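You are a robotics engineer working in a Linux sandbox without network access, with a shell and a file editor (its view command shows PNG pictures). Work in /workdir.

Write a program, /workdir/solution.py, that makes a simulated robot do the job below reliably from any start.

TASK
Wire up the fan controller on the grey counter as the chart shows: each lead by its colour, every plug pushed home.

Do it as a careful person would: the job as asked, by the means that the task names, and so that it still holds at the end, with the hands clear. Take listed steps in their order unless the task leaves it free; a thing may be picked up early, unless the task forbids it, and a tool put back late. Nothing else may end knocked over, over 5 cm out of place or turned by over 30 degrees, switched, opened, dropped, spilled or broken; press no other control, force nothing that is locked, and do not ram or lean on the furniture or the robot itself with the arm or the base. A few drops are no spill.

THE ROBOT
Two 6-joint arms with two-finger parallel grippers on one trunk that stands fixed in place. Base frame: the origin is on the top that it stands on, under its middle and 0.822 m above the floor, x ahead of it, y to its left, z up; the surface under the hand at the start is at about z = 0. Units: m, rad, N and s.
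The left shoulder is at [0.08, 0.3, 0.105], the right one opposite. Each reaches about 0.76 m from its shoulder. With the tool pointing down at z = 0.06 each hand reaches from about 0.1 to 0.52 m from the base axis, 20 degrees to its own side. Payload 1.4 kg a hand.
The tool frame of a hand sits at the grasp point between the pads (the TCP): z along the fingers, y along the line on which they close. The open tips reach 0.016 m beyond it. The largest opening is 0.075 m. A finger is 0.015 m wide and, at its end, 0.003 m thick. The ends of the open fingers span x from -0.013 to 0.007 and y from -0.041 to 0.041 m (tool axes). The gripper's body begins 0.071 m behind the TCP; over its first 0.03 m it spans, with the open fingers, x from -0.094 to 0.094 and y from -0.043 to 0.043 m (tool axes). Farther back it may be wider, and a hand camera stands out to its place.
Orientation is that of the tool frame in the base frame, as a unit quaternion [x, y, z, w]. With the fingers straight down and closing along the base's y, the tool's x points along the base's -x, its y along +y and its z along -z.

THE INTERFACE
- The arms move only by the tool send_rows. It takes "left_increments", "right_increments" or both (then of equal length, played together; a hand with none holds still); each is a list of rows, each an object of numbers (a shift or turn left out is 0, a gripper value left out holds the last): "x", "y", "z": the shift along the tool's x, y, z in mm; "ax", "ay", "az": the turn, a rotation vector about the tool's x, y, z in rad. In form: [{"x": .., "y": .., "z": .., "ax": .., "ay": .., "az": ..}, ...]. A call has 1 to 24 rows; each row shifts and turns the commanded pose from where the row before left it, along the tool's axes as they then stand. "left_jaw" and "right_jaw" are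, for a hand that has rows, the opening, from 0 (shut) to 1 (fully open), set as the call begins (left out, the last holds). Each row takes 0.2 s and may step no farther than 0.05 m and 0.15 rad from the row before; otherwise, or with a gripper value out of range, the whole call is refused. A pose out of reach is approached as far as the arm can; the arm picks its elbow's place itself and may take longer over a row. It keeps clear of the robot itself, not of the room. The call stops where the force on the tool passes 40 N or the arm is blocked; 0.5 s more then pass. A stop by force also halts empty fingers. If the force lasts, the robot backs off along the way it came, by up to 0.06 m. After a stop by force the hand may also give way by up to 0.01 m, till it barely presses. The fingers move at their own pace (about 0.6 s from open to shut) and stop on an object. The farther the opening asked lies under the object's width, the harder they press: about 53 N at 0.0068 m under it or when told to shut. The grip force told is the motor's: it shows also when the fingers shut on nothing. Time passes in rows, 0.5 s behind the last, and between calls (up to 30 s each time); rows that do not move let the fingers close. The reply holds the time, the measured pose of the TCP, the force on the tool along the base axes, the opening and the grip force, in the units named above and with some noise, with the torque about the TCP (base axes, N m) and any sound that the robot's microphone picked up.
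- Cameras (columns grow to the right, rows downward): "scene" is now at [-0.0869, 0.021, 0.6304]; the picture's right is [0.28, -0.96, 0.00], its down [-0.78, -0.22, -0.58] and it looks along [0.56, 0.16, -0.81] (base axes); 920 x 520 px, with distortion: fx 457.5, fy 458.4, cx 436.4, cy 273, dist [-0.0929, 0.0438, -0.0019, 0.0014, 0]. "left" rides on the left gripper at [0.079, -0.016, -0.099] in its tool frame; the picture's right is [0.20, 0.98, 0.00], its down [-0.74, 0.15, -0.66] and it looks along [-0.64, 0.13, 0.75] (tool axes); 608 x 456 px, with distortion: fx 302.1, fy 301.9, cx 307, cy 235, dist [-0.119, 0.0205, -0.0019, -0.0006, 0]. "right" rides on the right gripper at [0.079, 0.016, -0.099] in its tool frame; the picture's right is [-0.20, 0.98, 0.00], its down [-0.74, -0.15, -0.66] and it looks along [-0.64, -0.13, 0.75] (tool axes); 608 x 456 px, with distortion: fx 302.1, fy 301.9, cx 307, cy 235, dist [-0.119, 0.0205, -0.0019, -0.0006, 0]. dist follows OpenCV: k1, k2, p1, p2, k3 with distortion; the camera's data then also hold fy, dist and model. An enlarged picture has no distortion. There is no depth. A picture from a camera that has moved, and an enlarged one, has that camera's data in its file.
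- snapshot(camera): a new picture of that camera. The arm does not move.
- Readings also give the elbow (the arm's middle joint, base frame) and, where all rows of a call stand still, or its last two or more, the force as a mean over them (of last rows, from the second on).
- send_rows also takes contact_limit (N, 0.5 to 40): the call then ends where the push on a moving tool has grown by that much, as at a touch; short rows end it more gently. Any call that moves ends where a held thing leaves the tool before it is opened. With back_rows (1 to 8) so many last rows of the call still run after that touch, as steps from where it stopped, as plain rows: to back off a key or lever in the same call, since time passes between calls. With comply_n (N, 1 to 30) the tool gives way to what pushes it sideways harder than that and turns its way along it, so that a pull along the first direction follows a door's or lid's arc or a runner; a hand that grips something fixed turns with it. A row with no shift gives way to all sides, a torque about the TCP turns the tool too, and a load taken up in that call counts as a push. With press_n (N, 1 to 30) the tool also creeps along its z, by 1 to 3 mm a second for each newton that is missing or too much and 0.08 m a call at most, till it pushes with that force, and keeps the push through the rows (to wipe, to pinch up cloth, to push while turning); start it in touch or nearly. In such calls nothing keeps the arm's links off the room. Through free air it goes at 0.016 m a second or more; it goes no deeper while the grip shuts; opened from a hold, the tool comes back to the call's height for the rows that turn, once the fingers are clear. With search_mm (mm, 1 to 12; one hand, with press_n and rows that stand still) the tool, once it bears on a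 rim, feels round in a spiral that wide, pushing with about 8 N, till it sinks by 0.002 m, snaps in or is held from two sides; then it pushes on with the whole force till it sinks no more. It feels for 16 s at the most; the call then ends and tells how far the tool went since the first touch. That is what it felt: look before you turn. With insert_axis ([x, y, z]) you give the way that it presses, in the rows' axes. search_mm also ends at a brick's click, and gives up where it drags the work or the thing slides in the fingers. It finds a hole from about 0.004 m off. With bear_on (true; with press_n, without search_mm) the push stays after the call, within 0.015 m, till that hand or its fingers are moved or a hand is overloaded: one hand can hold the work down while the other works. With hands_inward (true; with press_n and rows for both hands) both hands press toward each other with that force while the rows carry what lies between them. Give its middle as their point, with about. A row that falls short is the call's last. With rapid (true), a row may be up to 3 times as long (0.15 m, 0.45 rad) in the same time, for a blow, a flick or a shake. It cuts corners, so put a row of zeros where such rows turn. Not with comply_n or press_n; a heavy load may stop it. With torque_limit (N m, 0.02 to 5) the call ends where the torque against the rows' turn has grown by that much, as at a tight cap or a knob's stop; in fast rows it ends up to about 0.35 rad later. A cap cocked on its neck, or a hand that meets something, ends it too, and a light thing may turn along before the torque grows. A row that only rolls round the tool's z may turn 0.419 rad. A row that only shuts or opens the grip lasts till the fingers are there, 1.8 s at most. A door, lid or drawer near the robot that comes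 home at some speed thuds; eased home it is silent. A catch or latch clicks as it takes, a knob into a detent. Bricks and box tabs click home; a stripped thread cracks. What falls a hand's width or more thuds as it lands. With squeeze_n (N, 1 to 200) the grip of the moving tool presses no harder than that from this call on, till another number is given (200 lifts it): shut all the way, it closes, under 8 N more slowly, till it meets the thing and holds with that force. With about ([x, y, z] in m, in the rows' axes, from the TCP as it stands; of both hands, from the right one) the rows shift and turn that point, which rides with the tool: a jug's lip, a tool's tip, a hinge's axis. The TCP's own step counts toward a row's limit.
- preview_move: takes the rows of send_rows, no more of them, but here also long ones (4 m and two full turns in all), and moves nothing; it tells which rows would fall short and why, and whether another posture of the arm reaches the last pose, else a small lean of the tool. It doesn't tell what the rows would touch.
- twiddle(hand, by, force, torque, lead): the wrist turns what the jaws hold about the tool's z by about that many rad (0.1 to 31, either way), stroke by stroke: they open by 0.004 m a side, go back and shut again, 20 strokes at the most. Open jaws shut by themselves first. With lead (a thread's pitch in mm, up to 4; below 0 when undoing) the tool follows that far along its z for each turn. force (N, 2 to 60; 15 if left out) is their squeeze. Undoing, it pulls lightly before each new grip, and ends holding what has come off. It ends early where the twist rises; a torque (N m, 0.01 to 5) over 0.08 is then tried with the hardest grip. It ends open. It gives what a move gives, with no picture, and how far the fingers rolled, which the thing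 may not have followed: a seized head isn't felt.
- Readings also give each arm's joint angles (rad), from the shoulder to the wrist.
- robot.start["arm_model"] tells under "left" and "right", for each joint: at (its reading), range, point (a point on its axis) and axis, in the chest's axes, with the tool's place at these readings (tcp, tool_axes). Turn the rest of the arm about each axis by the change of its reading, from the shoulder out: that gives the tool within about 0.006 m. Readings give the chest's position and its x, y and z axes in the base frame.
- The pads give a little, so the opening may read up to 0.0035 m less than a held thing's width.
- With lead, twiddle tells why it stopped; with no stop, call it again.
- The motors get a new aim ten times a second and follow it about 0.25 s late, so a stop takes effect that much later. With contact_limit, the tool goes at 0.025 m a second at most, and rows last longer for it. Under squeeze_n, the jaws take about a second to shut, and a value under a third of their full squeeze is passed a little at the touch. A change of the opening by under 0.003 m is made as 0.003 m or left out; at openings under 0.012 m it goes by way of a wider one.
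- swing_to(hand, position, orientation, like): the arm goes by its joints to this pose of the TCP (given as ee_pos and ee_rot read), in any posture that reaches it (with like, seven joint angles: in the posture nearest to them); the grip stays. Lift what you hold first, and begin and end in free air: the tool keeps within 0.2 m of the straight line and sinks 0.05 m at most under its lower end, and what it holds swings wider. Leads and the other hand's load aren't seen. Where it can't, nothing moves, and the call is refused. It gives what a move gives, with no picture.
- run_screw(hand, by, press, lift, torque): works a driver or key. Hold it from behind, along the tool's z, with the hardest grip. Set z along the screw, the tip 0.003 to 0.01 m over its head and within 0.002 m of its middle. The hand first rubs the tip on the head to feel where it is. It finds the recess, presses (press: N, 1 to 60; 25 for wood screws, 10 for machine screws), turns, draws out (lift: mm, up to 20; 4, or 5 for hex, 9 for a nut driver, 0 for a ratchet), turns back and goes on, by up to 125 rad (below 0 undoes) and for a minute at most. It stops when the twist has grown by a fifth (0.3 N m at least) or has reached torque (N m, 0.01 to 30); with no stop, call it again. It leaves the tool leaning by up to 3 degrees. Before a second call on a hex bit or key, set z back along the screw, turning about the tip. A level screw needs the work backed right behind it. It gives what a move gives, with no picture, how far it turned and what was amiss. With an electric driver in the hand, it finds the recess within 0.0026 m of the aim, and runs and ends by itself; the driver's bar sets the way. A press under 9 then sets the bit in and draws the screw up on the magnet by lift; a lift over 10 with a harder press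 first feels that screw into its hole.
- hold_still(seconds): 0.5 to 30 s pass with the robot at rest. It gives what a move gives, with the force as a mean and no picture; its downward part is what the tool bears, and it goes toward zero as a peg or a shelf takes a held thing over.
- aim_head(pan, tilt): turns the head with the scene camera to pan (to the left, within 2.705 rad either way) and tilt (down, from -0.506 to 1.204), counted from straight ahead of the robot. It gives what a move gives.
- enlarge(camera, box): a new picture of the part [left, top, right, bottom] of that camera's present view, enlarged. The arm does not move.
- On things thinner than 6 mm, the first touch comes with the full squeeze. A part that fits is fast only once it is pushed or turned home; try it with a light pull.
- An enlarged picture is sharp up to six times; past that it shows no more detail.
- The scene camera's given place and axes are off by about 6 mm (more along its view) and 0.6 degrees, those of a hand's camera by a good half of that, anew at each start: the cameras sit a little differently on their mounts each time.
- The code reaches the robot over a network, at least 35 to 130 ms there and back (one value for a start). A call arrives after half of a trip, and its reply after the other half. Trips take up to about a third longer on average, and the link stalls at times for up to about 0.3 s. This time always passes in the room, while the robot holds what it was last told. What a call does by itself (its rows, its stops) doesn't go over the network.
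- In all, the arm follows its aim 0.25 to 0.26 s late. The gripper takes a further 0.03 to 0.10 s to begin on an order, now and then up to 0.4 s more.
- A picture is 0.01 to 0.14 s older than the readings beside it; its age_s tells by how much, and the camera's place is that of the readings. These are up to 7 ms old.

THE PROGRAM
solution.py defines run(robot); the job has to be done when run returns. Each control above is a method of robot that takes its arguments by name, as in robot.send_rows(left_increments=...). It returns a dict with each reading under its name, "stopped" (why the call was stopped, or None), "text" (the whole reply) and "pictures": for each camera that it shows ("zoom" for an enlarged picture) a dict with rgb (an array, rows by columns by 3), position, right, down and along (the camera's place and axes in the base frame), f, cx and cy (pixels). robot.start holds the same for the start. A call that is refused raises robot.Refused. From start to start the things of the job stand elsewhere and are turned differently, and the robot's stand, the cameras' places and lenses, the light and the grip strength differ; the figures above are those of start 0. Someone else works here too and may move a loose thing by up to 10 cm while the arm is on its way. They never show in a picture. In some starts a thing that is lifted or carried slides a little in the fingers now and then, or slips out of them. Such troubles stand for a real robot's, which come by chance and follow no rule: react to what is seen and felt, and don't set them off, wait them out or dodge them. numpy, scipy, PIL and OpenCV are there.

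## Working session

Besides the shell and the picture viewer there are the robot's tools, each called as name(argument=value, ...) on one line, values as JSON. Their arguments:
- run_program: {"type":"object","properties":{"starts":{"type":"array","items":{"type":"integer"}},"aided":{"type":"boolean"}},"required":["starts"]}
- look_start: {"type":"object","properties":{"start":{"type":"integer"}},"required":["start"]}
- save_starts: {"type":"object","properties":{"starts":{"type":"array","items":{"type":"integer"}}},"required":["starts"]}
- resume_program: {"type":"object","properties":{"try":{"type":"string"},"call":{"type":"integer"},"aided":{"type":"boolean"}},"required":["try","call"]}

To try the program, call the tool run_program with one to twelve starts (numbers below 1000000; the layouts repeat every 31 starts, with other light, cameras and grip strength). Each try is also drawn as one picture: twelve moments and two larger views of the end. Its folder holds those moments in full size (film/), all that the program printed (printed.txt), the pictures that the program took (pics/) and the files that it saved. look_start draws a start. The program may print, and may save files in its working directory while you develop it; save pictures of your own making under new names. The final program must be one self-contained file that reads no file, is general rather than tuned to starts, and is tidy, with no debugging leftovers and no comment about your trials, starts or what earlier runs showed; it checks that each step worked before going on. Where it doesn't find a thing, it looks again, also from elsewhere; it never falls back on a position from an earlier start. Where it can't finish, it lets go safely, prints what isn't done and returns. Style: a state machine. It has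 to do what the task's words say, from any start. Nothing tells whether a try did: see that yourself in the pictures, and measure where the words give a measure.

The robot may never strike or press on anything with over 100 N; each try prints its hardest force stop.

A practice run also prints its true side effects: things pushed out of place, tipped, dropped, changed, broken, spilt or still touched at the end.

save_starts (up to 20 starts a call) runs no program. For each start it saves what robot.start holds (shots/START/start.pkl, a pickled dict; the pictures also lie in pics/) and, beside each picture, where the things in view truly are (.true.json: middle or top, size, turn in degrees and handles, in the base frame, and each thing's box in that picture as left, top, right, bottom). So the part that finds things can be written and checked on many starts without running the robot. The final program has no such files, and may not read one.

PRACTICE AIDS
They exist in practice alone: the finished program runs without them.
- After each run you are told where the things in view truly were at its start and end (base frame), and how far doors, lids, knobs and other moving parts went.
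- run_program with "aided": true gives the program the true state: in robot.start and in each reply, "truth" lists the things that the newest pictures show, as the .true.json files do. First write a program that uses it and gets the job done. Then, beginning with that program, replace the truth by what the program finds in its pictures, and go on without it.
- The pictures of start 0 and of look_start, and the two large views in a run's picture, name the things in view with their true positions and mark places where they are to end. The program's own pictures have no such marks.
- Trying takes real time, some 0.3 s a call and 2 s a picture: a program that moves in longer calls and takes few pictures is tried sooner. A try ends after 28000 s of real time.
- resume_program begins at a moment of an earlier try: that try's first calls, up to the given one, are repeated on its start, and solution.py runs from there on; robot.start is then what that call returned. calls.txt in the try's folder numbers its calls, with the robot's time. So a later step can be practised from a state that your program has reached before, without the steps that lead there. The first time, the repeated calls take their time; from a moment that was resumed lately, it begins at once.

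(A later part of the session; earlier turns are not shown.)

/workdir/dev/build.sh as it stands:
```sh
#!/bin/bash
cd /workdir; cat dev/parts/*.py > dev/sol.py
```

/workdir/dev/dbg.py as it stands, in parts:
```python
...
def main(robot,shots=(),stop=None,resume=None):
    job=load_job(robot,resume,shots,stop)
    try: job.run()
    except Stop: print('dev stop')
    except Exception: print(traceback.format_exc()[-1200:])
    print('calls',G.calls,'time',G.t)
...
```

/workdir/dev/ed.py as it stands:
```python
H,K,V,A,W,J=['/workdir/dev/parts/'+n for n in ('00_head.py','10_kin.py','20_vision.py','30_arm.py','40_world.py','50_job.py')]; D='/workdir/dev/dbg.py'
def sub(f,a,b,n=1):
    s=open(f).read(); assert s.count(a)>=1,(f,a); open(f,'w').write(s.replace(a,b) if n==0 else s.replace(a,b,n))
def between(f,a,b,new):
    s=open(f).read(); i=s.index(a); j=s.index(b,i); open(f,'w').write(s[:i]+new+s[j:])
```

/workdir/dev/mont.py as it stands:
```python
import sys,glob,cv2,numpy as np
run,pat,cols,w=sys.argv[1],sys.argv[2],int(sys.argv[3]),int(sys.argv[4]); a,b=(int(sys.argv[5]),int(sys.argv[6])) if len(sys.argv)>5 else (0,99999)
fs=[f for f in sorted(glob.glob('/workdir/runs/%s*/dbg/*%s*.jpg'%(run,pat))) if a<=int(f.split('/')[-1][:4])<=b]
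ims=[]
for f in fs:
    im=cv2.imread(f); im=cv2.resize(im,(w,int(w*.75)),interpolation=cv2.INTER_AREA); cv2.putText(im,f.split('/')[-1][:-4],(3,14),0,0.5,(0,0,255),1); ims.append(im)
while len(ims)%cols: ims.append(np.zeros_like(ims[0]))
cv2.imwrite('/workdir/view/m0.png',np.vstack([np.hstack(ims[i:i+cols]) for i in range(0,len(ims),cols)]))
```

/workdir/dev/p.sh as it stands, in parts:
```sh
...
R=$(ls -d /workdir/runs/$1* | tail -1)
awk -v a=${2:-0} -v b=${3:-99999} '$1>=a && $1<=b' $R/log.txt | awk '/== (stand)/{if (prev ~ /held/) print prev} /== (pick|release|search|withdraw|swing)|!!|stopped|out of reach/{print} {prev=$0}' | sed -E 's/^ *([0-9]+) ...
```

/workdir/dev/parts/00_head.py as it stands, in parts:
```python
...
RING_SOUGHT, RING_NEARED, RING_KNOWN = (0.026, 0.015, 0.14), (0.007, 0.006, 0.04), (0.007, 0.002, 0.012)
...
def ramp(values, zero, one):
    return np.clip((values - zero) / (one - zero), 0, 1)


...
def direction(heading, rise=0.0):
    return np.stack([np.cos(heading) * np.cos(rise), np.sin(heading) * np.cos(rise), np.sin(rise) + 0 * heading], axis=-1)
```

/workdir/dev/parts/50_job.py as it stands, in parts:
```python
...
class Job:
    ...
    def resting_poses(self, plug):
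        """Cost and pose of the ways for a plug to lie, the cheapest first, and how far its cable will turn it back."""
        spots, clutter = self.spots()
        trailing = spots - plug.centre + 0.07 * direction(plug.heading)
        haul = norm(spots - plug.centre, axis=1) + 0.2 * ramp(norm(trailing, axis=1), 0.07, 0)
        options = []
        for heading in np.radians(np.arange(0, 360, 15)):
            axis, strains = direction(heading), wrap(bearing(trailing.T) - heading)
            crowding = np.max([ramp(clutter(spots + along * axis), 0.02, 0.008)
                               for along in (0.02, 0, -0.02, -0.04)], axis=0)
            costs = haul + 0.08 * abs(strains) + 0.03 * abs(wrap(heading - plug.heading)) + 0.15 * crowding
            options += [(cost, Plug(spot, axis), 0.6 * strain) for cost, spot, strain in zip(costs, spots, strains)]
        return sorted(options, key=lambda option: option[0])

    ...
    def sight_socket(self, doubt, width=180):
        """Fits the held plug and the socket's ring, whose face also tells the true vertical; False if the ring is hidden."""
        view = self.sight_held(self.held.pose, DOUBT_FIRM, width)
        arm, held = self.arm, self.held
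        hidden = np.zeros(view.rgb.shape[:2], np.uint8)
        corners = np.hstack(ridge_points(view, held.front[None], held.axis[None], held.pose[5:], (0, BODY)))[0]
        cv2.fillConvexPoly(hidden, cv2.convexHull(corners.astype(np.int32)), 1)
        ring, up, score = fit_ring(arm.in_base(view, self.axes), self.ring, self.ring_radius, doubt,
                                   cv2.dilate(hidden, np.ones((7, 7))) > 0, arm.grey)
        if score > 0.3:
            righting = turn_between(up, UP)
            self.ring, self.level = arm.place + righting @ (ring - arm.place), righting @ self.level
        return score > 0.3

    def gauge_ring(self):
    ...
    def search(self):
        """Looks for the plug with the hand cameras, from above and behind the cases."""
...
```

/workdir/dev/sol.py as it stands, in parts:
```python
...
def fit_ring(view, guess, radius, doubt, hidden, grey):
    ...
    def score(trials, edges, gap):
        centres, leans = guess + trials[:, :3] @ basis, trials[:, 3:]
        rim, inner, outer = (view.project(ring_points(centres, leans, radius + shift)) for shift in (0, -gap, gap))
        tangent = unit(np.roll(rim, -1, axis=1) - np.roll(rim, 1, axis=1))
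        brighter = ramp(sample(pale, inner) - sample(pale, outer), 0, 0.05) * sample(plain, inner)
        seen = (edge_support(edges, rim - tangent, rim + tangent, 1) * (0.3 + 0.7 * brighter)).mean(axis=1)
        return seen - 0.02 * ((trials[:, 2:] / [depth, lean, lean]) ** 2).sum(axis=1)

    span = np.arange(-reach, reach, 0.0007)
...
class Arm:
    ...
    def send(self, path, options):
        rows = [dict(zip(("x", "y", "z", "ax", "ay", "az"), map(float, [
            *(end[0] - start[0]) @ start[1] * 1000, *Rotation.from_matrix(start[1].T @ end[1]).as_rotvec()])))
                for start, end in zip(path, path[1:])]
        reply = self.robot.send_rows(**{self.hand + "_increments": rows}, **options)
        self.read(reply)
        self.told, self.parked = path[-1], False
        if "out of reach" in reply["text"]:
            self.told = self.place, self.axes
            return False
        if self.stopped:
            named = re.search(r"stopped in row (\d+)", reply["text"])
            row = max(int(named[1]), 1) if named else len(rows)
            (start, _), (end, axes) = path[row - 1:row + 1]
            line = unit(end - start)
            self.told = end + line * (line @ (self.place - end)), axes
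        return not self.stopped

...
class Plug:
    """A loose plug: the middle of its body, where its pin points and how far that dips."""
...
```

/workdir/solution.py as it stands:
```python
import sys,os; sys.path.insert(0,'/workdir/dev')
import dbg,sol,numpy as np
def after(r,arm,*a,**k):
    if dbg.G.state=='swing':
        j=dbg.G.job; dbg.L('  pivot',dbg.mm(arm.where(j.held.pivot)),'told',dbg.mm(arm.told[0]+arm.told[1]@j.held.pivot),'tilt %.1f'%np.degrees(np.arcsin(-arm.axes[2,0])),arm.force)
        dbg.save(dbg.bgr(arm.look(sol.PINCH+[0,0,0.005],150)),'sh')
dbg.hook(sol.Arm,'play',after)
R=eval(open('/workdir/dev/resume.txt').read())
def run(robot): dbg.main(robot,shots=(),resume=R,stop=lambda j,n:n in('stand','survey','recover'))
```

```bash
cd /workdir && python - <<'E'
import sys; sys.path.insert(0,'dev')
from ed import *
sub(J,"""        if score > 0.3:
            righting""","""        if seen := score > (0.5 if doubt is RING_SOUGHT else 0.3):
            righting""")
sub(J,"        return score > 0.3\n","        return seen\n")
E
sh dev/build.sh; awk '$1<165' runs/045_start1/log.txt | grep -E "== pick|plugs" | cut -c1-5,16-190; python dev/mont.py 045_start1 scene 3 520 0 165
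```

```text
  20   plugs orange [(0.93, [288, -75, 6], 76, 0), (0.92, [329, -88, 6], 78, 0)]
  20 == pick orange battery LIGHT left at [329. -88.   6.] cost 0.88 tilt -14 roll 0 flip 0 (array([275., -75.,   6.]), 119)
  53   plugs orange [(0.95, [278, -58, 6], 85, 0), (0.93, [332, -87, 5], 81, 0)]
  53 == pick orange battery LIGHT left at [278. -58.   6.] cost 0.89 tilt 0 roll 0 flip 0 (array([225., -75.,   6.]), 119)
  56 == pick orange battery LIGHT left at [280. -79.   4.] cost 0.86 tilt -14 roll 0 flip 0 (array([250., -75.,   6.]), 119)
  86   plugs orange [(0.97, [254, -53, 7], 90, 0), (0.93, [332, -87, 6], 80, 0)]
  86 == pick orange battery LIGHT left at [254. -53.   7.] cost 0.88 tilt 0 roll 0 flip 0 (array([225., -50.,   6.]), 135)
 126   plugs orange [(0.94, [228, -42, 7], 99, 0), (0.93, [331, -87, 7], 80, 0)]
 126 == pick orange battery LIGHT right at [228. -42.   7.] cost 0.92 tilt 32 roll 14 flip 0 
 129 == pick orange battery LIGHT left at [228. -42.   7.] cost 1.02 tilt 0 roll 0 flip 0 (array([225., -50.,   6.]), 165)
 161   plugs orange [(0.96, [233, -44, 6], 106, 0), (0.93, [332, -86, 7], 82, 0)]
 161 == pick orange battery LIGHT right at [233. -44.   6.] cost 0.47 tilt 32 roll 0 flip 0 
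```

View /workdir/view/m0.png

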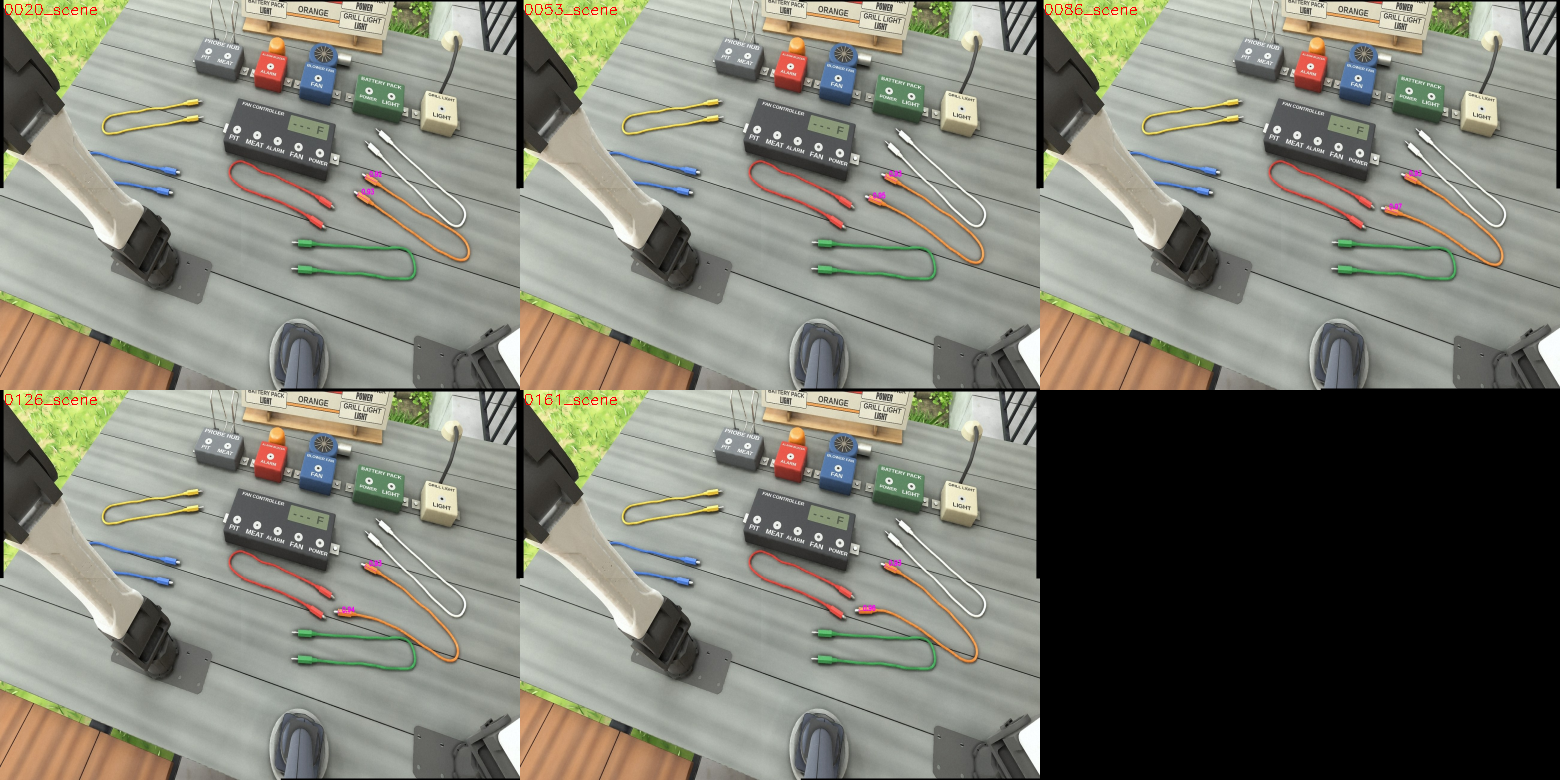

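```bash
cd /workdir && python - <<'E'
import sys; sys.path.insert(0,'dev')
from ed import *
sub(J,"trailing = spots - plug.centre + 0.07 * direction(plug.heading)","trailing = spots - plug.centre + 0.14 * direction(plug.heading)")
sub(J,"0.2 * ramp(norm(trailing, axis=1), 0.07, 0)","0.25 * ramp(norm(trailing, axis=1), 0.13, 0.03)")
sub(J,"Plug(spot, axis), 0.6 * strain)","Plug(spot, axis), 0.8 * strain)")
E
sh dev/build.sh; cat > dev/full.py <<'E'
import sys; sys.path.insert(0,'/workdir/dev')
import dbg,sol
def run(robot): dbg.main(robot,shots=('release',),stop=lambda j,n:sum(j.attempts.values())>=36 and n=='survey')
E
cp dev/full.py solution.py
```

```text
(no output)
```

run_program(starts=[0,3,5])

```text
start 0: the program ran to its end; ended at 1723 s after 1311 calls; force stops 0; side effects: none; picture: runs/051_start0/film.png
truly, at the start (base frame, m): yellow lead middle [0.345, 0.491, 0.002]; yellow plug middle [0.366, 0.359, 0.006], turned -162.0 degrees; yellow plug middle [0.408, 0.373, 0.006], turned 18.0 degrees; green lead middle [0.235, -0.189, 0.002]; green plug middle [0.204, -0.059, 0.006], turned -176.0 degrees; green plug middle [0.248, -0.056, 0.006], turned 4.0 degrees; white lead middle [0.417, -0.247, 0.002]; white plug middle [0.403, -0.115, 0.006], turned 176.0 degrees; white plug middle [0.447, -0.118, 0.006], turned -4.0 degrees; blue lead middle [0.207, 0.465, 0.002]; blue plug middle [0.186, 0.335, 0.006], turned -180.0 degrees; blue plug middle [0.23, 0.336, 0.006], turned -180.0 degrees; red lead middle [0.262, 0.169, 0.002]; red plug middle [0.234, 0.041, 0.006], turned 178.0 degrees; red plug middle [0.278, 0.039, 0.006], turned 143.0 degrees; orange lead middle [0.355, -0.226, 0.002]
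truly, at the end (base frame, m): yellow lead middle [0.437, 0.321, 0.066]; yellow plug middle [0.337, 0.23, 0.052], turned -170.0 degrees; yellow plug middle [0.52, 0.378, 0.052], turned -161.0 degrees; green lead middle [0.45, 0.244, 0.055]; green plug middle [0.52, 0.322, 0.052], turned 117.0 degrees; green plug middle [0.337, 0.18, 0.052], turned 1.0 degrees; white lead middle [0.467, 0.155, 0.07]; white plug middle [0.52, 0.2, 0.052], turned 144.0 degrees; white plug middle [0.337, 0.13, 0.052], turned -38.0 degrees; blue lead middle [0.463, 0.082, 0.058]; blue plug middle [0.519, 0.07, 0.054], turned 121.0 degrees; blue plug middle [0.337, 0.08, 0.054], turned 132.0 degrees; red lead middle [0.455, 0.01, 0.063]; red plug middle [0.338, 0.03, 0.055], turned -107.0 degrees; red plug middle [0.52, -0.062, 0.054], turned -130.0 degrees; orange lead middle [0.555, -0.22, 0.075]
white lead, controller ALARM: the plug has left the fingers
white lead, buzzer ALARM: the fingers do not get down round the plug
white lead, buzzer ALARM: the fingers do not get down round the plug
All twelve plugs are home.
calls 1311 time 1722.3

start 3: the program ran to its end; ended at 2152 s after 1479 calls; force stops 0; side effects: none; picture: runs/051_start3/film.png
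truly, at the start (base frame, m): yellow lead middle [0.404, 0.501, 0.002]; yellow plug middle [0.346, 0.381, 0.006], turned -19.0 degrees; yellow plug middle [0.383, 0.369, 0.006], turned 163.0 degrees; green lead middle [0.183, -0.156, 0.002]; green plug middle [0.122, -0.041, 0.006], turned -158.0 degrees; green plug middle [0.161, -0.023, 0.006], turned -167.0 degrees; white lead middle [0.376, -0.185, 0.002]; white plug middle [0.396, -0.053, 0.006], turned 162.0 degrees; white plug middle [0.438, -0.067, 0.006], turned -18.0 degrees; blue lead middle [0.302, 0.411, 0.002]; blue plug middle [0.214, 0.311, 0.006], turned 146.0 degrees; blue plug middle [0.254, 0.292, 0.006], turned 148.0 degrees; red lead middle [0.164, 0.096, 0.002]; red plug middle [0.213, -0.026, 0.006], turned -149.0 degrees; red plug middle [0.25, -0.002, 0.006], turned 48.0 degrees; orange lead middle [0.284, -0.252, 0.002]
truly, at the end (base frame, m): yellow lead middle [0.417, 0.331, 0.05]; yellow plug middle [0.52, 0.378, 0.052], turned 28.0 degrees; yellow plug middle [0.337, 0.23, 0.052], turned -122.0 degrees; green lead middle [0.468, 0.209, 0.065]; green plug middle [0.52, 0.322, 0.052], turned 25.0 degrees; green plug middle [0.337, 0.18, 0.052], turned -42.0 degrees; white lead middle [0.408, 0.209, 0.073]; white plug middle [0.337, 0.13, 0.052], turned -54.0 degrees; white plug middle [0.52, 0.2, 0.052], turned 56.0 degrees; blue lead middle [0.466, 0.091, 0.056]; blue plug middle [0.519, 0.07, 0.054], turned 120.0 degrees; blue plug middle [0.337, 0.08, 0.054], turned -166.0 degrees; red lead middle [0.461, 0.033, 0.075]; red plug middle [0.519, -0.062, 0.054], turned 143.0 degrees; red plug middle [0.337, 0.03, 0.054], turned -152.0 degrees; orange lead middle [0.553, -0.226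, 0.078]
white lead, controller ALARM: the hand cannot get to the plug
white lead, buzzer ALARM: the plug is not where it was
white lead, buzzer ALARM: the fingers do not get down round the plug
white lead, buzzer ALARM: the hand cannot get to the plug
white lead, buzzer ALARM: the plug is not where it was
white lead, buzzer ALARM: the plug is not where it was
white lead, buzzer ALARM: the plug is not where it was
white lead, buzzer ALARM: the hand cannot get to the plug
white lead, buzzer ALARM: the hand cannot get to the plug
white lead, buzzer ALARM: the plug is not where it was
white lead, buzzer ALARM: the plug is not where it was
white lead, buzzer ALARM: the plug is not where it was
white lead, buzzer ALARM: the plug is not where it was
yellow lead, hub PIT: the plug sits badly in the fingers
All twelve plugs are home.
calls 1479 time 2151.7

start 5: the program ran to its end; ended at 1848 s after 1114 calls; force stops 1, the hardest at 44 N; side effects: none; picture: runs/051_start5/film.png
truly, at the start (base frame, m): yellow lead middle [0.479, 0.461, 0.002]; yellow plug middle [0.384, 0.367, 0.006], turned 144.0 degrees; yellow plug middle [0.42, 0.341, 0.006], turned -36.0 degrees; green lead middle [0.178, -0.184, 0.002]; green plug middle [0.222, -0.058, 0.006], turned 150.0 degrees; green plug middle [0.261, -0.079, 0.006], turned -31.0 degrees; white lead middle [0.453, -0.2, 0.002]; white plug middle [0.412, -0.076, 0.006], turned -166.0 degrees; white plug middle [0.454, -0.065, 0.006], turned 15.0 degrees; blue lead middle [0.233, 0.431, 0.002]; blue plug middle [0.262, 0.303, 0.006], turned -158.0 degrees; blue plug middle [0.302, 0.32, 0.006], turned -158.0 degrees; red lead middle [0.193, 0.287, 0.002]; red plug middle [0.211, 0.157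, 0.006], turned -163.0 degrees; red plug middle [0.253, 0.17, 0.006], turned 162.0 degrees; orange lead middle [0.294, -0.098, 0.004]
truly, at the end (base frame, m): yellow lead middle [0.479, 0.461, 0.002]; yellow plug middle [0.384, 0.367, 0.006], turned 144.0 degrees; yellow plug middle [0.42, 0.341, 0.006], turned -36.0 degrees; green lead middle [0.178, -0.184, 0.002]; green plug middle [0.222, -0.058, 0.006], turned 150.0 degrees; green plug middle [0.261, -0.079, 0.006], turned -31.0 degrees; white lead middle [0.453, -0.2, 0.002]; white plug middle [0.412, -0.076, 0.006], turned -166.0 degrees; white plug middle [0.454, -0.065, 0.006], turned 15.0 degrees; blue lead middle [0.254, 0.129, 0.043]; blue plug middle [0.135, 0.083, 0.006], turned -141.0 degrees; blue plug middle [0.337, 0.081, 0.055], turned 166.0 degrees; red lead middle [0.254, 0.129, 0.027]; red plug middle [0.338, 0.03, 0.055], turned -153.0 degrees; red plug middle [0.299, 0.131, 0.006], turned 3.0 degrees; orange lead middle [0.294, -0.098, 0.004]
red lead, battery POWER: the plug is not where it was
red lead, battery POWER: the plug is not where it was
red lead, battery POWER: the plug is not where it was
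red lead, battery POWER: the plug is not where it was
red lead, battery POWER: the hand cannot get to the plug
red lead, battery POWER: the plug is not where it was
red lead, battery POWER: the fingers do not get down round the plug
red lead, battery POWER: the fingers missed the plug
red lead, battery POWER: the hand cannot get to the plug
red lead, battery POWER: the fingers missed the plug
red lead, battery POWER: the plug is not where it was
red lead, battery POWER: the plug is not where it was
blue lead, blower FAN: the place is out of reach
blue lead, blower FAN: the socket is out of reach with this grip
blue lead, blower FAN: the socket is out of reach with this grip
blue lead, blower FAN: the plug has left the fingers
blue lead, blower FAN: the plug is not where it was
blue lead, blower FAN: the plug is not where it was
blue lead, blower FAN: the plug is not where it was
blue lead, blower FAN: the plug is not where it was
blue lead, blower FAN: the plug is not where it was
blue lead, blower FAN: the fingers do not get down round the plug
blue lead, blower FAN: the socket is out of reach with this grip
white lead, controller ALARM: the fingers missed the plug
white lead, controller ALARM: the hand cannot get to the plug
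white lead, controller ALARM: the plug is not where it was
white lead, controller ALARM: the fingers missed the plug
white lead, controller ALARM: the plug is not where it was
white lead, controller ALARM: the plug is not where it was
white lead, controller ALARM: the plug is not where it was
white lead, controller ALARM: the hand cannot get to the plug
dev stop
calls 1114 time 1847.5
```

View /workdir/runs/051_start0/film.png

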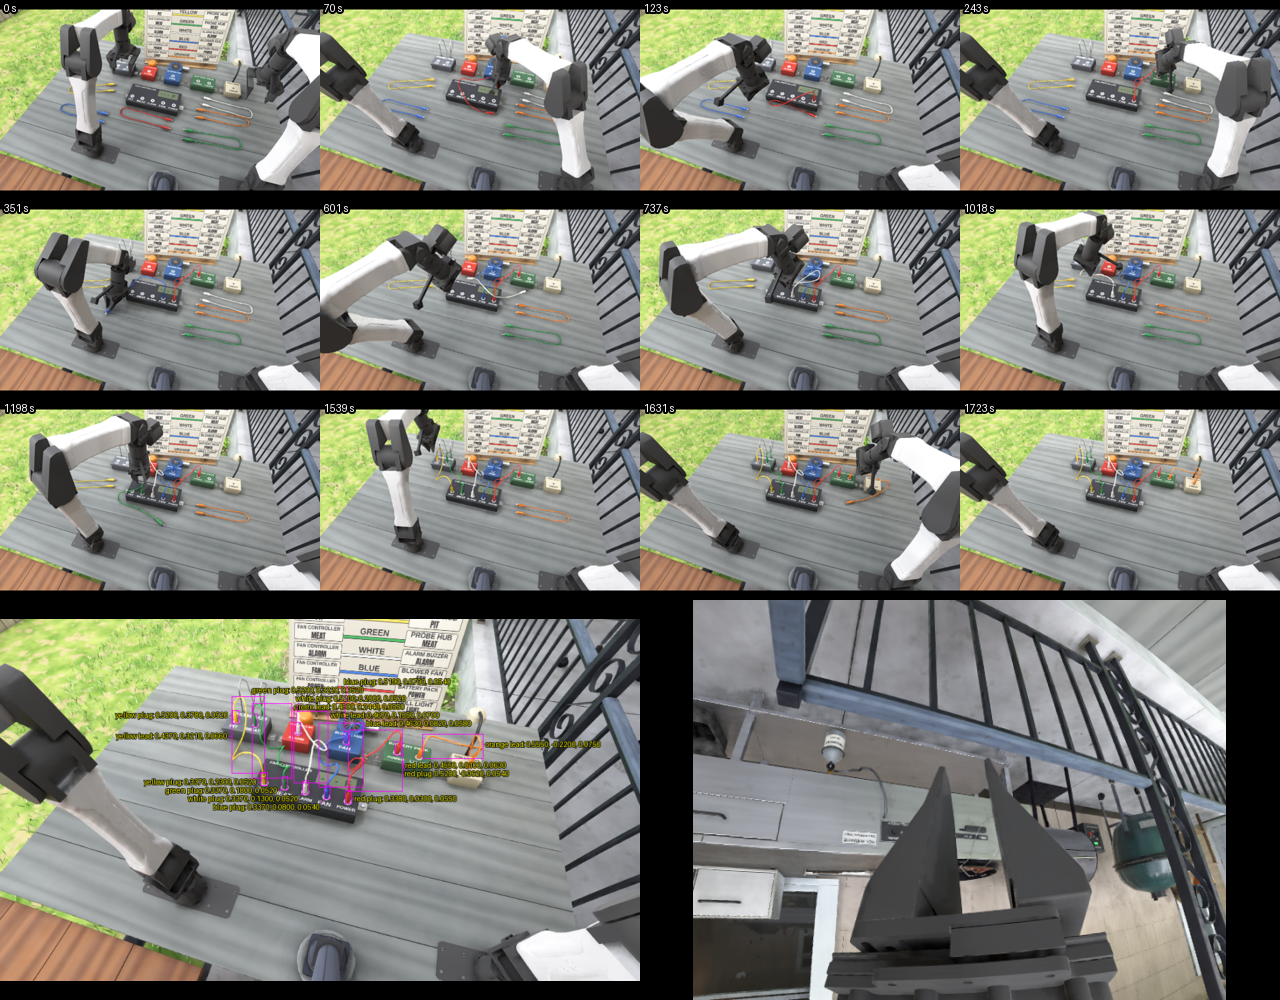

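```bash
cd /workdir; cp -r dev/parts dev/parts_051; cat > dev/sum.sh <<'E'
#!/bin/sh
# one line per attempt: sum.sh RUN [from to]
R=$(ls -d /workdir/runs/$1* | tail -1)
awk -v a=${2:-0} -v b=${3:-99999} '$1>=a && $1<=b' $R/log.txt | python3 -c "
import sys,re
prev='';out='';held=''
for l in sys.stdin:
    w=l.split(); n=w[0]
    if ' held ' in l: m=re.findall(r'-?[\d.]+',l.split('held')[1]); held='%.0f/%.0f/%.0f'%(float(m[1]),float(m[2]),float(m[4]))
    if '== pick' in l:
        m=re.search(r'pick (\w+) (\w+) (\w+) (\w+) at \[(.*?)\] cost ([\d.]+) tilt (\S+) roll (\S+) flip (\d)(.*)',l); p=[int(float(v)) for v in m[5].split()]
        rest=re.findall(r'-?\d+',m[10].replace('.',' '))
        out+='\n%s %s %s.%s %s (%d,%d) c%s t%s%s%s%s'%(n,m[1][:3],m[2][:3],m[3][:3],m[4][0].upper(),p[0],p[1],m[6],m[7],' r'+m[8] if m[8]!='0' else '',' F'*int(m[9]),' ->(%s,%s)@%s'%(rest[0],rest[1],rest[3]) if rest else '')
    elif '== stand' in l: out+=' '+held
    elif '== withdraw' in l: out+=' w'
    elif '== carry' in l: out+=' c'
    elif '== search' in l: out+='\n%s search'%n
    elif '== release' in l: out+=' OK'
    elif '!!' in l: out+=' !'+l.split('!!')[1].replace('Setback','').replace(' the ',' ').strip()[:32]
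    elif 'stopped in row' in l and 'force' in l: out+=' [stop%s]'%n
print(out)"
E
for s in 0 3; do sh dev/sum.sh 051_start$s; done
```

```text
20 red con.POW R (257,2) c0.41 t13 18/-3/78 22/-8/23 c OK
99 red bat.POW R (219,-22) c0.48 t2 19/-2/89 21/-4/33 c OK
174 blu con.FAN L (261,297) c0.32 t32 21/-5/56 24/-7/16 c OK
245 blu blo.FAN L (243,308) c0.48 t13 20/-3/66 22/-5/29 c OK
322 search
328 whi con.ALA L (492,326) c0.92 t32 r-14
330 whi con.ALA L (508,335) c1.08 t32 !hand cannot get to plug
341 whi con.ALA L (410,-52) c1.17 t2 r-14 23/-3/94 25/-4/26 c OK
413 search
419 whi buz.ALA L (492,326) c0.92 t32 r-14 !plug is not where it was
428 search
434 whi buz.ALA L (359,272) c2.07 t13 !fingers do not get down round pl
460 search
466 whi buz.ALA L (520,276) c1.74 t-29 F ->(325,375)@105
469 whi buz.ALA L (528,258) c2.31 t-29 r14 ->(425,300)@-135 !hand cannot get to plug
479 search
485 whi buz.ALA L (487,324) c0.72 t32
487 whi buz.ALA L (487,324) c1.36 t23 r-14 !plug is not where it was
497 search
503 whi buz.ALA L (492,324) c1.78 t0 r-14 F ->(450,300)@105 !plug is not where it was
515 search
523 whi buz.ALA R (505,-198) c1.46 t-14 ->(250,-75)@180
525 whi buz.ALA R (493,-227) c1.10 t14 ->(300,-25)@119 !plug is not where it was
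537 search
545 whi buz.ALA R (510,-208) c1.60 t-29 ->(250,-50)@165
547 whi buz.ALA R (510,-208) c1.10 t29 ->(300,-25)@119 !hand cannot get to plug
557 search
563 whi buz.ALA L (493,324) c1.96 t13 r-14
565 whi buz.ALA L (513,324) c2.98 t32 r14 !hand cannot get to plug
576 search
582 whi buz.ALA L (514,276) c1.91 t-29 F ->(325,400)@90
585 whi buz.ALA L (514,276) c1.68 t-14 F ->(425,300)@-105 !plug is not where it was
595 search
603 whi buz.ALA R (552,-198) c1.87 t-29 r-14 F ->(300,-25)@119
605 whi buz.ALA R (579,-185) c1.89 t-14 r14 ->(250,-75)@-165 !plug is not where it was
614 search
622 whi buz.ALA R (507,-198) c1.69 t-14 ->(250,-75)@180 !plug is not where it was
631 search
637 whi buz.ALA L (360,272) c2.57 t2 !plug is not where it was
646 gre con.MEA L (168,-20) c0.48 t2 20/-2/88 21/-5/26 c OK
719 gre hub.MEA L (218,30) c0.57 t2 22/-0/72 22/-0/36 c OK
801 yel con.PIT L (393,378) c0.41 t13 19/-2/76 25/-9/18 c w OK
885 yel hub.PIT L (388,284) c1.92 t-29 F ->(400,325)@-90
888 yel hub.PIT L (388,284) c1.84 t-29 F ->(400,325)@-90
936 yel hub.PIT L (426,329) c1.16 t-29 F ->(250,225)@-105
969 yel hub.PIT L (259,231) c0.32 t32 18/-10/57 23/-12/24 !plug sits badly in fingers
1029 yel hub.PIT L (205,151) c0.66 t2 21/-2/88 25/-8/33 c w OK
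1116 ora bat.LIG R (356,-126) c0.95 t-14 F ->(250,-125)@119
1149 ora bat.LIG R (253,-119) c0.32 t32 22/-5/56 24/-8/30 c w OK
1235 ora gri.LIG R (346,-161) c0.36 t23 21/-6/64 23/-5/26 c OK
1305 whi buz.ALA R (448,-66) c1.46 t14 ->(225,-100)@-149
1337 whi buz.ALA L (231,-110) c0.97 t-14 F ->(175,-50)@-149
1372 whi buz.ALA L (175,-75) c0.94 t0 F ->(175,-25)@-135
1403 whi buz.ALA L (176,-31) c0.79 t23 21/-4/66 24/-5/18 c OKTraceback (most recent call last):
  File "<string>", line 6, in <module>
    if ' held ' in l: m=re.findall(r'-?[\d.]+',l.split('held')[1]); held='%.0f/%.0f/%.0f'%(float(m[1]),float(m[2]),float(m[4]))
                                                                                                 ~^^^
IndexError: list index out of range
```

```bash
cd /workdir && sed -i "s/if ' held ' in l:/if re.search(r'  held \\\\d',l):/" dev/sum.sh && for s in 0 5; do sh dev/sum.sh 051_start$s | head -32; done
```

```text
20 red con.POW R (238,50) c0.48 t2 19/-2/89 22/-8/30 c OK
96 red bat.POW L (285,30) c1.28 t14 F ->(225,25)@-120
128 red bat.POW R (227,22) c0.48 t2 21/1/86 21/-2/35 c OK
201 blu con.FAN L (231,345) c0.32 t32 20/-3/56 23/-6/17 c OK
271 blu blo.FAN L (226,320) c0.41 t13 21/-2/61 21/-4/26 c OK
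345 whi con.ALA R (409,-106) c0.97 t29 ->(300,-25)@105
376 whi con.ALA L (300,-29) c0.51 t2
381 whi con.ALA R (300,-29) c0.85 t29 ->(275,0)@105
411 whi con.ALA L (278,-2) c0.48 t2 21/-2/88 !plug has left fingers
461 whi con.ALA L (460,-90) c1.40 t-29 F ->(175,-25)@-165
492 whi con.ALA L (179,-24) c0.38 t23 19/-5/68 22/-5/20 c OK
567 whi buz.ALA L (469,197) c1.20 t-16
570 whi buz.ALA L (469,197) c1.95 t-29 F ->(325,375)@90 !fingers do not get down round pl
603 whi buz.ALA L (468,198) c1.30 t-5
606 whi buz.ALA L (468,198) c2.69 t-29 F ->(325,375)@90 !fingers do not get down round pl
634 whi buz.ALA L (462,197) c0.59 t-5
637 whi buz.ALA L (462,197) c2.71 t-29 F ->(325,350)@90
668 whi buz.ALA L (330,344) c0.48 t2 20/-1/93 21/-5/26 c 18/-6/60 21/-7/25 c 18/-9/57 22/-9/20 c OK
809 gre con.MEA L (253,-48) c0.48 t2 20/-1/88 22/-5/16 c OK
891 gre hub.MEA L (237,77) c0.49 t13 20/-3/79 24/-8/28 c OK
969 yel con.PIT L (370,373) c0.32 t32 20/-6/59 23/-7/20 c OK
1041 yel hub.PIT L (455,395) c1.05 t-29 F ->(275,475)@105
1071 yel hub.PIT L (276,480) c0.32 t32 22/-6/55 26/-8/20 c w OK
1168 ora bat.LIG R (331,-88) c0.32 t32 20/-4/59 24/-8/30 c OK
1239 ora gri.LIG R (403,-126) c0.36 t23 19/-4/68 22/-6/27 c OK

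20 red con.POW L (203,150) c0.88 t0 F ->(200,75)@-75
53 red con.POW R (198,70) c0.48 t2 18/-1/89 22/-7/26 c OK
124 search
132 red bat.POW L (486,199) c2.02 t14 r-14 ->(200,125)@150 !plug is not where it was
143 search
151 red bat.POW L (490,188) c1.40 t29 F ->(350,-75)@-149 !plug is not where it was
169 search
177 red bat.POW L (487,182) c1.67 t-29 ->(225,100)@165 !plug is not where it was
189 search
197 red bat.POW L (497,204) c2.00 t-29 ->(225,75)@-165 !plug is not where it was
207 search
215 red bat.POW L (487,189) c2.27 t29 F ->(350,-75)@-149
218 red bat.POW L (511,166) c1.11 t-29 ->(225,75)@-165 !hand cannot get to plug
228 search
236 red bat.POW L (494,204) c2.52 t-14 ->(225,75)@-165 !plug is not where it was
246 search
254 red bat.POW L (489,199) c3.56 t-29 r-14 ->(225,100)@165
257 red bat.POW L (489,199) c2.40 t-29 F ->(375,-100)@-90 !fingers do not get down round pl
289 search
297 red bat.POW L (487,189) c2.69 t29 F ->(350,-75)@-149
300 red bat.POW L (498,218) c1.98 t29 F ->(350,-75)@-149 !fingers missed plug
315 search
323 red bat.POW L (496,202) c3.43 t-29 ->(225,75)@-165
326 red bat.POW L (528,205) c2.32 t14 r14 ->(200,75)@-135 !hand cannot get to plug
336 search
344 red bat.POW L (488,187) c2.64 t29 F ->(350,-75)@-149 !fingers missed plug
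364 search
372 red bat.POW L (489,186) c3.13 t-14 ->(225,100)@165
375 red bat.POW L (478,204) c2.12 t29 ->(175,75)@-135 !plug is not where it was
385 search
393 red bat.POW L (488,190) c3.15 t-14 ->(225,100)@165
```

```bash
cd /workdir && grep -E "plugs" runs/051_start5/log.txt | head -8 | cut -c1-5,16-190; grep -E "plugs" runs/051_start3/log.txt | sed -n '5,8p' | cut -c1-5,16-190; python - <<'E'
import cv2,numpy as np
a=cv2.imread('runs/051_start5/dbg/0124_scene.jpg'); print(a.shape); b=cv2.imread('runs/051_start3/dbg/0413_scene.jpg')
h,w=a.shape[:2]
cv2.imwrite('view/m0.png',np.hstack([a[:int(h*.75),int(w*.25):int(w*.85)],b[:int(h*.75),int(w*.35):int(w*.95)]]))
E
sed -n '/^class Counter/,$p' dev/parts/40_world.py
```

```text
  20   plugs red [(0.96, [245, 163, 6], -74, 0), (0.94, [203, 150, 7], -74, 0)]
  53   plugs red [(0.96, [247, 163, 6], -74, 0), (0.95, [198, 70, 7], -79, 0)]
 124   plugs red [(0.82, [289, 125, 10], -90, 0)]
 130   plugs red [(0.71, [486, 199, 48], 76, 31), (0.63, [547, 190, 46], 90, 0)]
 143   plugs red [(0.82, [290, 125, 9], -90, 0)]
 149   plugs red [(0.66, [498, 202, 46], 176, 0), (0.65, [490, 188, 46], 93, 0)]
 169   plugs red [(0.82, [290, 125, 10], -90, 0)]
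 175   plugs red [(0.77, [487, 182, 47], 101, 0), (0.62, [486, 168, 48], -92, 0)]
 322   plugs white []
 328   plugs white [(0.75, [359, 272, -3], -179, 0), (0.73, [492, 326, 46], 91, 0), (0.7, [524, 256, 9], 91, 0)]
 341   plugs white [(0.94, [410, -52, 0], 70, 0), (0.93, [452, -66, 2], 62, 0)]
 413   plugs white []
(1023, 1743, 3)
class Counter:
    """What the scene camera knows: the devices, the seated plugs and the loose leads."""

    def __init__(self, robot):
        self.robot = robot
        self.origin = self.axes = self.view = self.grey = self.lens = None
        self.fixed_colours, self.maps, self.seated = {}, {}, {}

    def to_base(self, points):
        return self.origin + np.asarray(points, float) @ self.axes.T

    def to_panel(self, points):
        return (np.asarray(points, float) - self.origin) @ self.axes

    def socket(self, name):
        return self.to_base([*SOCKETS[name], TOP])

    def walls(self):
        """Points along the upper edges of the cases, each with the direction into its wall."""
        for x0, x1, y0, y1, top in CASES:
            for x in np.linspace(x0 + 0.019, x1 - 0.019, 3):
                yield self.to_base([x, y0, top]), self.axes[:, 1]
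                yield self.to_base([x, y1, top]), -self.axes[:, 1]
            for y in np.linspace(y0 + 0.019, y1 - 0.019, int((y1 - y0) / 0.024)):
                yield self.to_base([x1, y, top]), -self.axes[:, 0]

    def aim(self, pan, tilt):
        self.robot.aim_head(pan=pan, tilt=tilt)
        self.lens = View.of(self.robot.snapshot(camera="scene")["pictures"]["scene"])

    def photograph(self):
        """Takes a sharp picture of the working area."""
        corners = self.lens.project([[0.05, 0.62, 0], [0.6, 0.62, TOP], [0.6, -0.36, TOP], [0.05, -0.25, 0]])
        low, high = np.maximum(corners.min(axis=0), 0), np.minimum(corners.max(axis=0), self.lens.rgb.shape[1::-1])
        self.view = mosaic(self.robot, "scene", low, high)
        bare = lattice(np.linspace(0.1, 0.45, 40), np.linspace(-0.2, 0.2, 40), [0])
        self.grey = np.median(sample(self.view.rgb, self.view.project(bare)), axis=0)
        self.maps = {}

    def find_devices(self):
        self.photograph()
        place, turn, score = fit_panel(self.view)
        if score < 0.45:
            return False
        self.origin, self.axes = np.array([*place, 0]), about(2, turn)
        devices = self.cover(np.vstack([CASES, TABS, BACKDROP]), 0.004)
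        for colour in PIN_LENGTH:
            fixed = (devices & (self.view.colour_map(colour, self.grey) > 0.3)).astype(np.uint8)
            for hand, radius in (("left", 0.04), ("right", 0.06)) if colour == "white" else ():
                for point in link_points(hand, PARK[hand]):
                    cv2.circle(fixed, self.view.project(point).astype(int).tolist(), int(radius * self.view.scale(point)), 1, -1)
            self.fixed_colours[colour] = cv2.dilate(fixed, np.ones((3, 3), np.uint8)) > 0
        return True

    def cover(self, blocks, margin):
        """The pixels of the scene picture that show these blocks."""
        image = np.zeros(self.view.rgb.shape[:2], np.uint8)
        for x0, x1, y0, y1, top in blocks:
            corners = list(product((x0 - margin, x1 + margin), (y0 - margin, y1 + margin), (0, top + margin)))
            cv2.fillConvexPoly(image, cv2.convexHull(self.view.project(self.to_base(corners)).astype(np.int32)), 1)
        return image > 0

    def colour_map(self, colour):
        if colour not in self.maps:
            self.maps[colour] = self.view.colour_map(colour, self.grey) * ~self.fixed_colours[colour]
        return self.maps[colour]

    def resting_place(self, view, pixel):
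        """Where the sight line through a pixel first comes within a plug's radius of the counter or a case."""
        points = np.array([view.at_height(pixel, height) for height in np.linspace(TOP + 0.006, 0.006, 21)])
        meets = block_distance(self.to_panel(points), CASES) < 0.0062
        point = points[meets.argmax() if meets.any() else -1]
        on_counter = 0 < point[0] < self.origin[0] + 0.27 and -0.45 < point[1] < 0.68
        return point if on_counter and block_distance(point, ROBOT_FEET) > 0 else None

    def in_sight(self, points):
        """Whether the scene camera sees these points, and a plug's length round them, past the cases."""
        rays = self.view.origin - points
        return block_distance(self.to_panel(points + rays * TOP / rays[:, 2:]), CASES) > 0.02

    def loose_plugs(self, colour, view, mask, grey):
        """The plugs of that colour that are in no socket, judged by their outline and their edges; the likeliest first."""
        standing = [view.project(self.socket(name) + BODY / 2 * UP)
                    for name, seated in self.seated.items() if seated == colour]
        plugs = []
        for outline, centre, axis in find_plugs(view, mask, lambda pixel: self.resting_place(view, pixel))[:6]:
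            if all(norm(view.project(centre) - pixel) > 0.024 * view.scale(centre) for pixel in standing):
                part = view.around(centre, int(0.06 * view.scale(centre)))
                centre, axis, score = fit_loose_plug(part, part.colour_map(colour, grey, True), colour,
                                                     centre, axis, 0.006, 0.3, 0.003)
                plugs.append(Plug(centre, axis, (outline + score) / 2))
        plugs.sort(key=lambda plug: -plug.score)
        return [plug for plug in plugs[:3] if plug.score > max(plugs[0].score - 0.15, 0.62)]

    def emptiness(self, name):
        """How much brighter than its hole that socket's ring looks all round; a plug hides the hole."""
        middles = self.socket(name) + lattice(*[np.linspace(-0.004, 0.004, 9)] * 2, [0])
        rings = ring_points(middles, np.zeros((len(middles), 2)), 0.006, 16)
        holes, rings = (sample(self.view.rgb, self.view.project(points)).min(axis=-1) for points in (middles, rings))
        return (rings.min(axis=1) / (holes + 10)).max()

    def clutter(self, colours):
        """A function that gives the distance of points on the counter from the nearest of these leads."""
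        xs, ys = np.arange(-0.05, 0.65, 0.002), np.arange(-0.5, 0.75, 0.002)
        pixels = self.view.project(np.stack(np.broadcast_arrays(xs[:, None], ys, 0.003), axis=-1))
        leads = sample(np.max([self.colour_map(colour) for colour in colours], axis=0), pixels) > 0.6
        distance = cv2.distanceTransform((~leads).astype(np.uint8), cv2.DIST_L2, 3) * 0.002
        return lambda points: sample(distance, (points[:, 1::-1] - [ys[0], xs[0]]) / 0.002)

    def clearance(self, place, axes, opening=PICK_OPENING, apart_from=None):
        """The hand's distance from the devices, the seated plugs and the robot's own feet."""
        centres, radii = hand_balls(place, axes, opening)
        standing = [(x - 0.006, x + 0.006, y - 0.006, y + 0.006, TOP + 0.045)
                    for x, y in (SOCKETS[name] for name in self.seated if name != apart_from)]
        distance = np.minimum(block_distance(self.to_panel(centres), np.vstack([CASES, BACKDROP, *standing])),
                              block_distance(centres, ROBOT_FEET))
        return (distance - radii).min()

    def arch_distance(self, points, finishing=None):
        """How far points are from the upright planes in which the finished leads arch, and one that is being finished."""
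        distance = np.ones(len(points))
        for _, *ends in WIRING:
            if set(ends) <= {*self.seated, finishing}:
                start, end = (self.socket(name)[:2] for name in ends)
                part = np.clip((points[:, :2] - start) @ (end - start) / norm(end - start) ** 2, 0, 1)
                distance = np.minimum(distance, norm(points[:, :2] - start - part[:, None] * (end - start), axis=1))
        return distance

    def intrusion(self, place, axes, finishing=None):
        """How much of the hand (0 to 1) is among those arches; a lead that is pushed over stays bent."""
        centres, radii = hand_balls(place, axes, PICK_OPENING)
        return ramp(self.arch_distance(centres, finishing) - radii, 0.05, 0).mean()

    def route(self, hand, start, end):
        """Postures from one to another, round the front of the finished leads and as low as clears everything."""
        def cost(corners):
            poses = [forward(hand, joints) for joints in steps_through(corners, 8)]
            return sum(norm(place - before[0]) * (1 + 15 * self.intrusion(place, axes))
                       for before, (place, axes) in zip(poses, poses[1:]))

        front = [self.to_base([-0.13, y, 0.1]) for y in (-0.24, -0.1, 0.04, 0.18)]
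        options = [[start, *(moved(hand, start + (end - start) * (index + 1) / (count + 1), place)
                             for index, place in enumerate(places)), end]
                   for count in range(3) for places in permutations(front, count)]
        level = steps_through(min((way for way in options if all(joints is not None for joints in way)), key=cost), 6)
        for height in (0.08, 0.11, 0.14, 0.17, 0.20):
            way = [at_height(hand, joints, height) for joints in level]
            if all(self.clearance(*forward(hand, joints)) > 0.025 for joints in way[1:-1]):
                break
        return [*way, end]
```

View /workdir/view/m0.png

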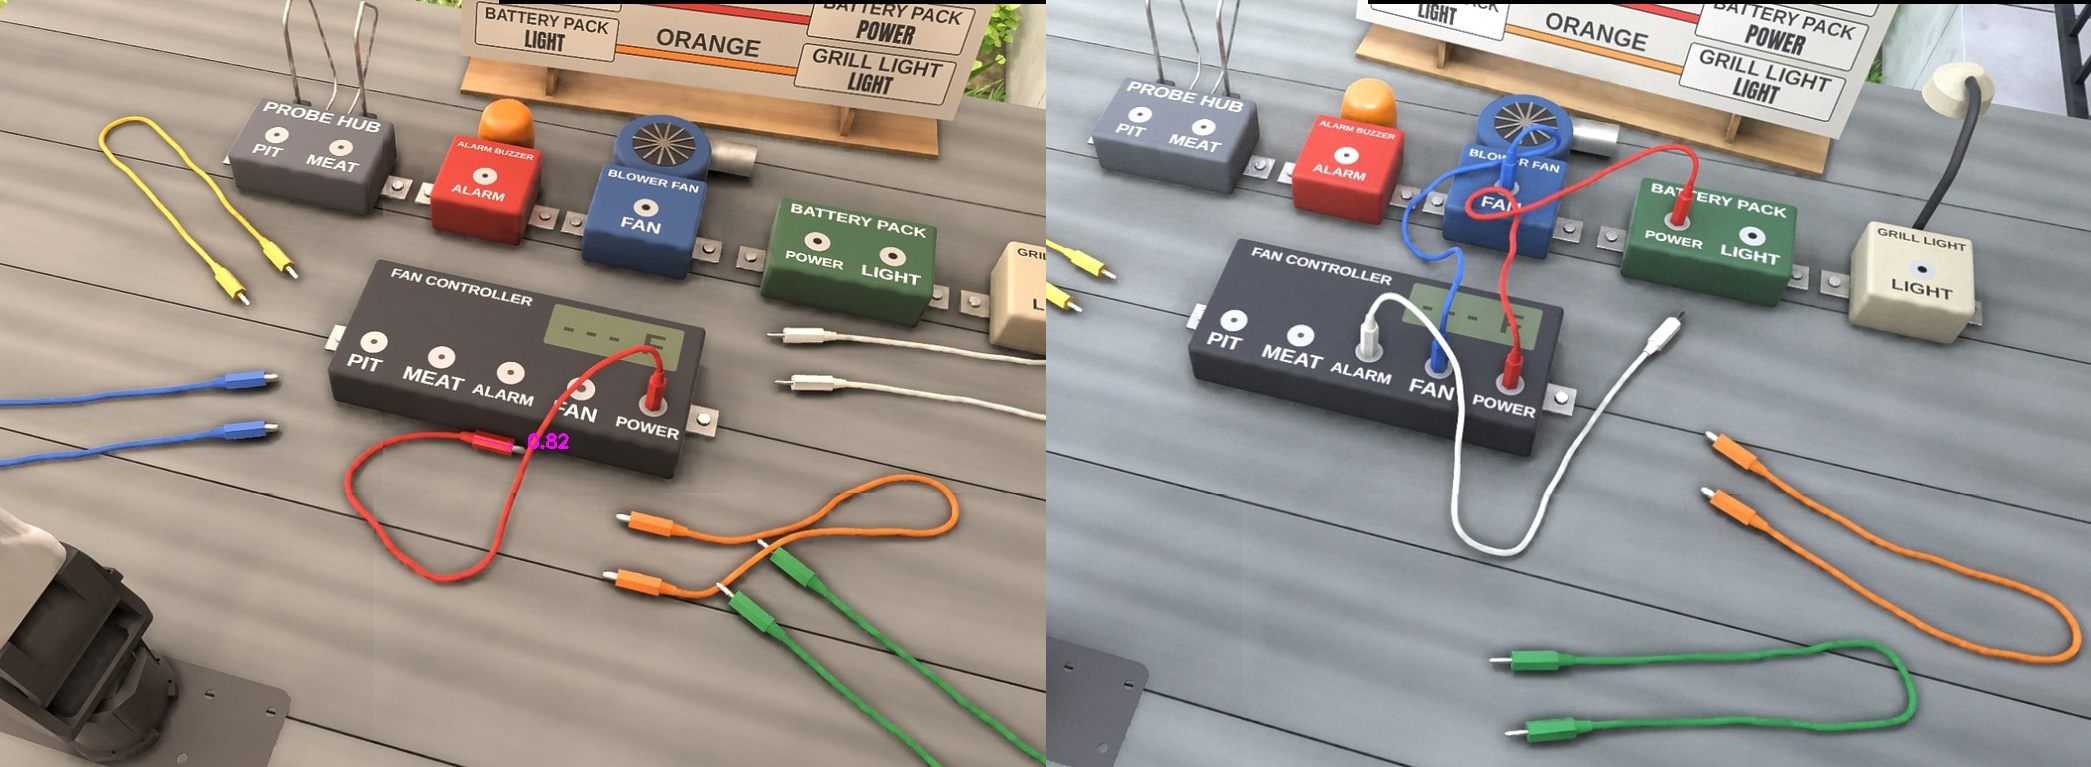

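```bash
cd /workdir && sed -n '/def colour_map/,/^def /p;/^def plug_outline/,/^def held_pose/p' dev/parts/20_vision.py | head -190; grep -n "^def \|^class " dev/parts/20_vision.py
```

```text
    def colour_map(self, colour, grey, shaded=False):
        """How much each pixel looks like that lead (0 to 1); grey is the counter's colour in this camera.

        Where white may be shaded, every grey counts as 1 and what is brighter than its surroundings as 2.
        """
        rgb = np.minimum(cv2.GaussianBlur(self.rgb, (0, 0), 0.7) / grey, 255 / grey.max()).astype(np.float32)
        hue, saturation, value = cv2.split(cv2.cvtColor(rgb, cv2.COLOR_RGB2HSV))
        if colour == "white":
            if shaded:
                return (ramp(value, 0.15, 0.3) * ramp(saturation, 0.45, 0.3)
                        * (1 + ramp(value / np.median(value), 1.15, 1.45)))
            return ramp(rgb.mean(axis=2), 1.14, 1.36) * ramp(saturation, 0.30, 0.20)
        low, high = HUES[colour]
        hue = (hue + 60) % 360 - 60
        return (ramp(hue, low - 3, low + 2) * ramp(hue, high + 3, high - 2)
                * ramp(saturation * np.maximum(value, 1), 0.2, 0.4) * ramp(value, 0.2, 0.4))

    def edge_map(self, floor=0.035):
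        """Edge tensors (xx, xy, yy) that reach 1 on any clear edge, faint or strong."""
        image = cv2.GaussianBlur(np.sqrt(self.rgb + 10), (0, 0), 1.2)
        dx, dy = (cv2.Sobel(image, cv2.CV_32F, i, 1 - i, scale=0.125) for i in (1, 0))
        tensor = np.dstack([(a * b).mean(axis=2) for a, b in ((dx, dx), (dx, dy), (dy, dy))])
        strongest = cv2.dilate(tensor[..., 0] + tensor[..., 2], np.ones((7, 7), np.uint8))
        return tensor / (strongest + floor ** 2)[..., None]


def stitch(views):
5:class View:
70:def stitch(views):
87:def sample(image, pixels):
96:def widen(edges, sigma):
102:def edge_support(edges, starts, ends, count):
110:def climb(score, start, spread, rounds=10, count=160):
130:def facing_frame(view, centres, axes):
136:def outline_score(view, mask, centres, axes, gap):
163:def find_plugs(view, mask, resting_place, depth_doubt=0.002):
208:def fit_hand_camera(views):
224:def ridge_points(view, fronts, axes, rolls, behind):
232:def line_support(edges, corners, count):
238:def plug_edges(view, edges, colour, fronts, axes, rolls, bare):
256:def plug_ends(view, edges, colour, fronts, axes, rolls):
276:def plug_likeness(view, edges, mask, colour, fronts, axes, rolls, bare, gap=0.0012):
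296:def fit_loose_plug(view, mask, colour, centre, axis, reach, turn, depth_doubt):
331:def held_pose(trials):
339:def foreshortened(view, pose, turns):
352:def fit_held_plug(view, mask, colour, usual, doubt):
384:def ring_points(centres, leans, radius, count=48):
391:def fit_ring(view, guess, radius, doubt, hidden, grey):
426:def fit_panel(view):
```

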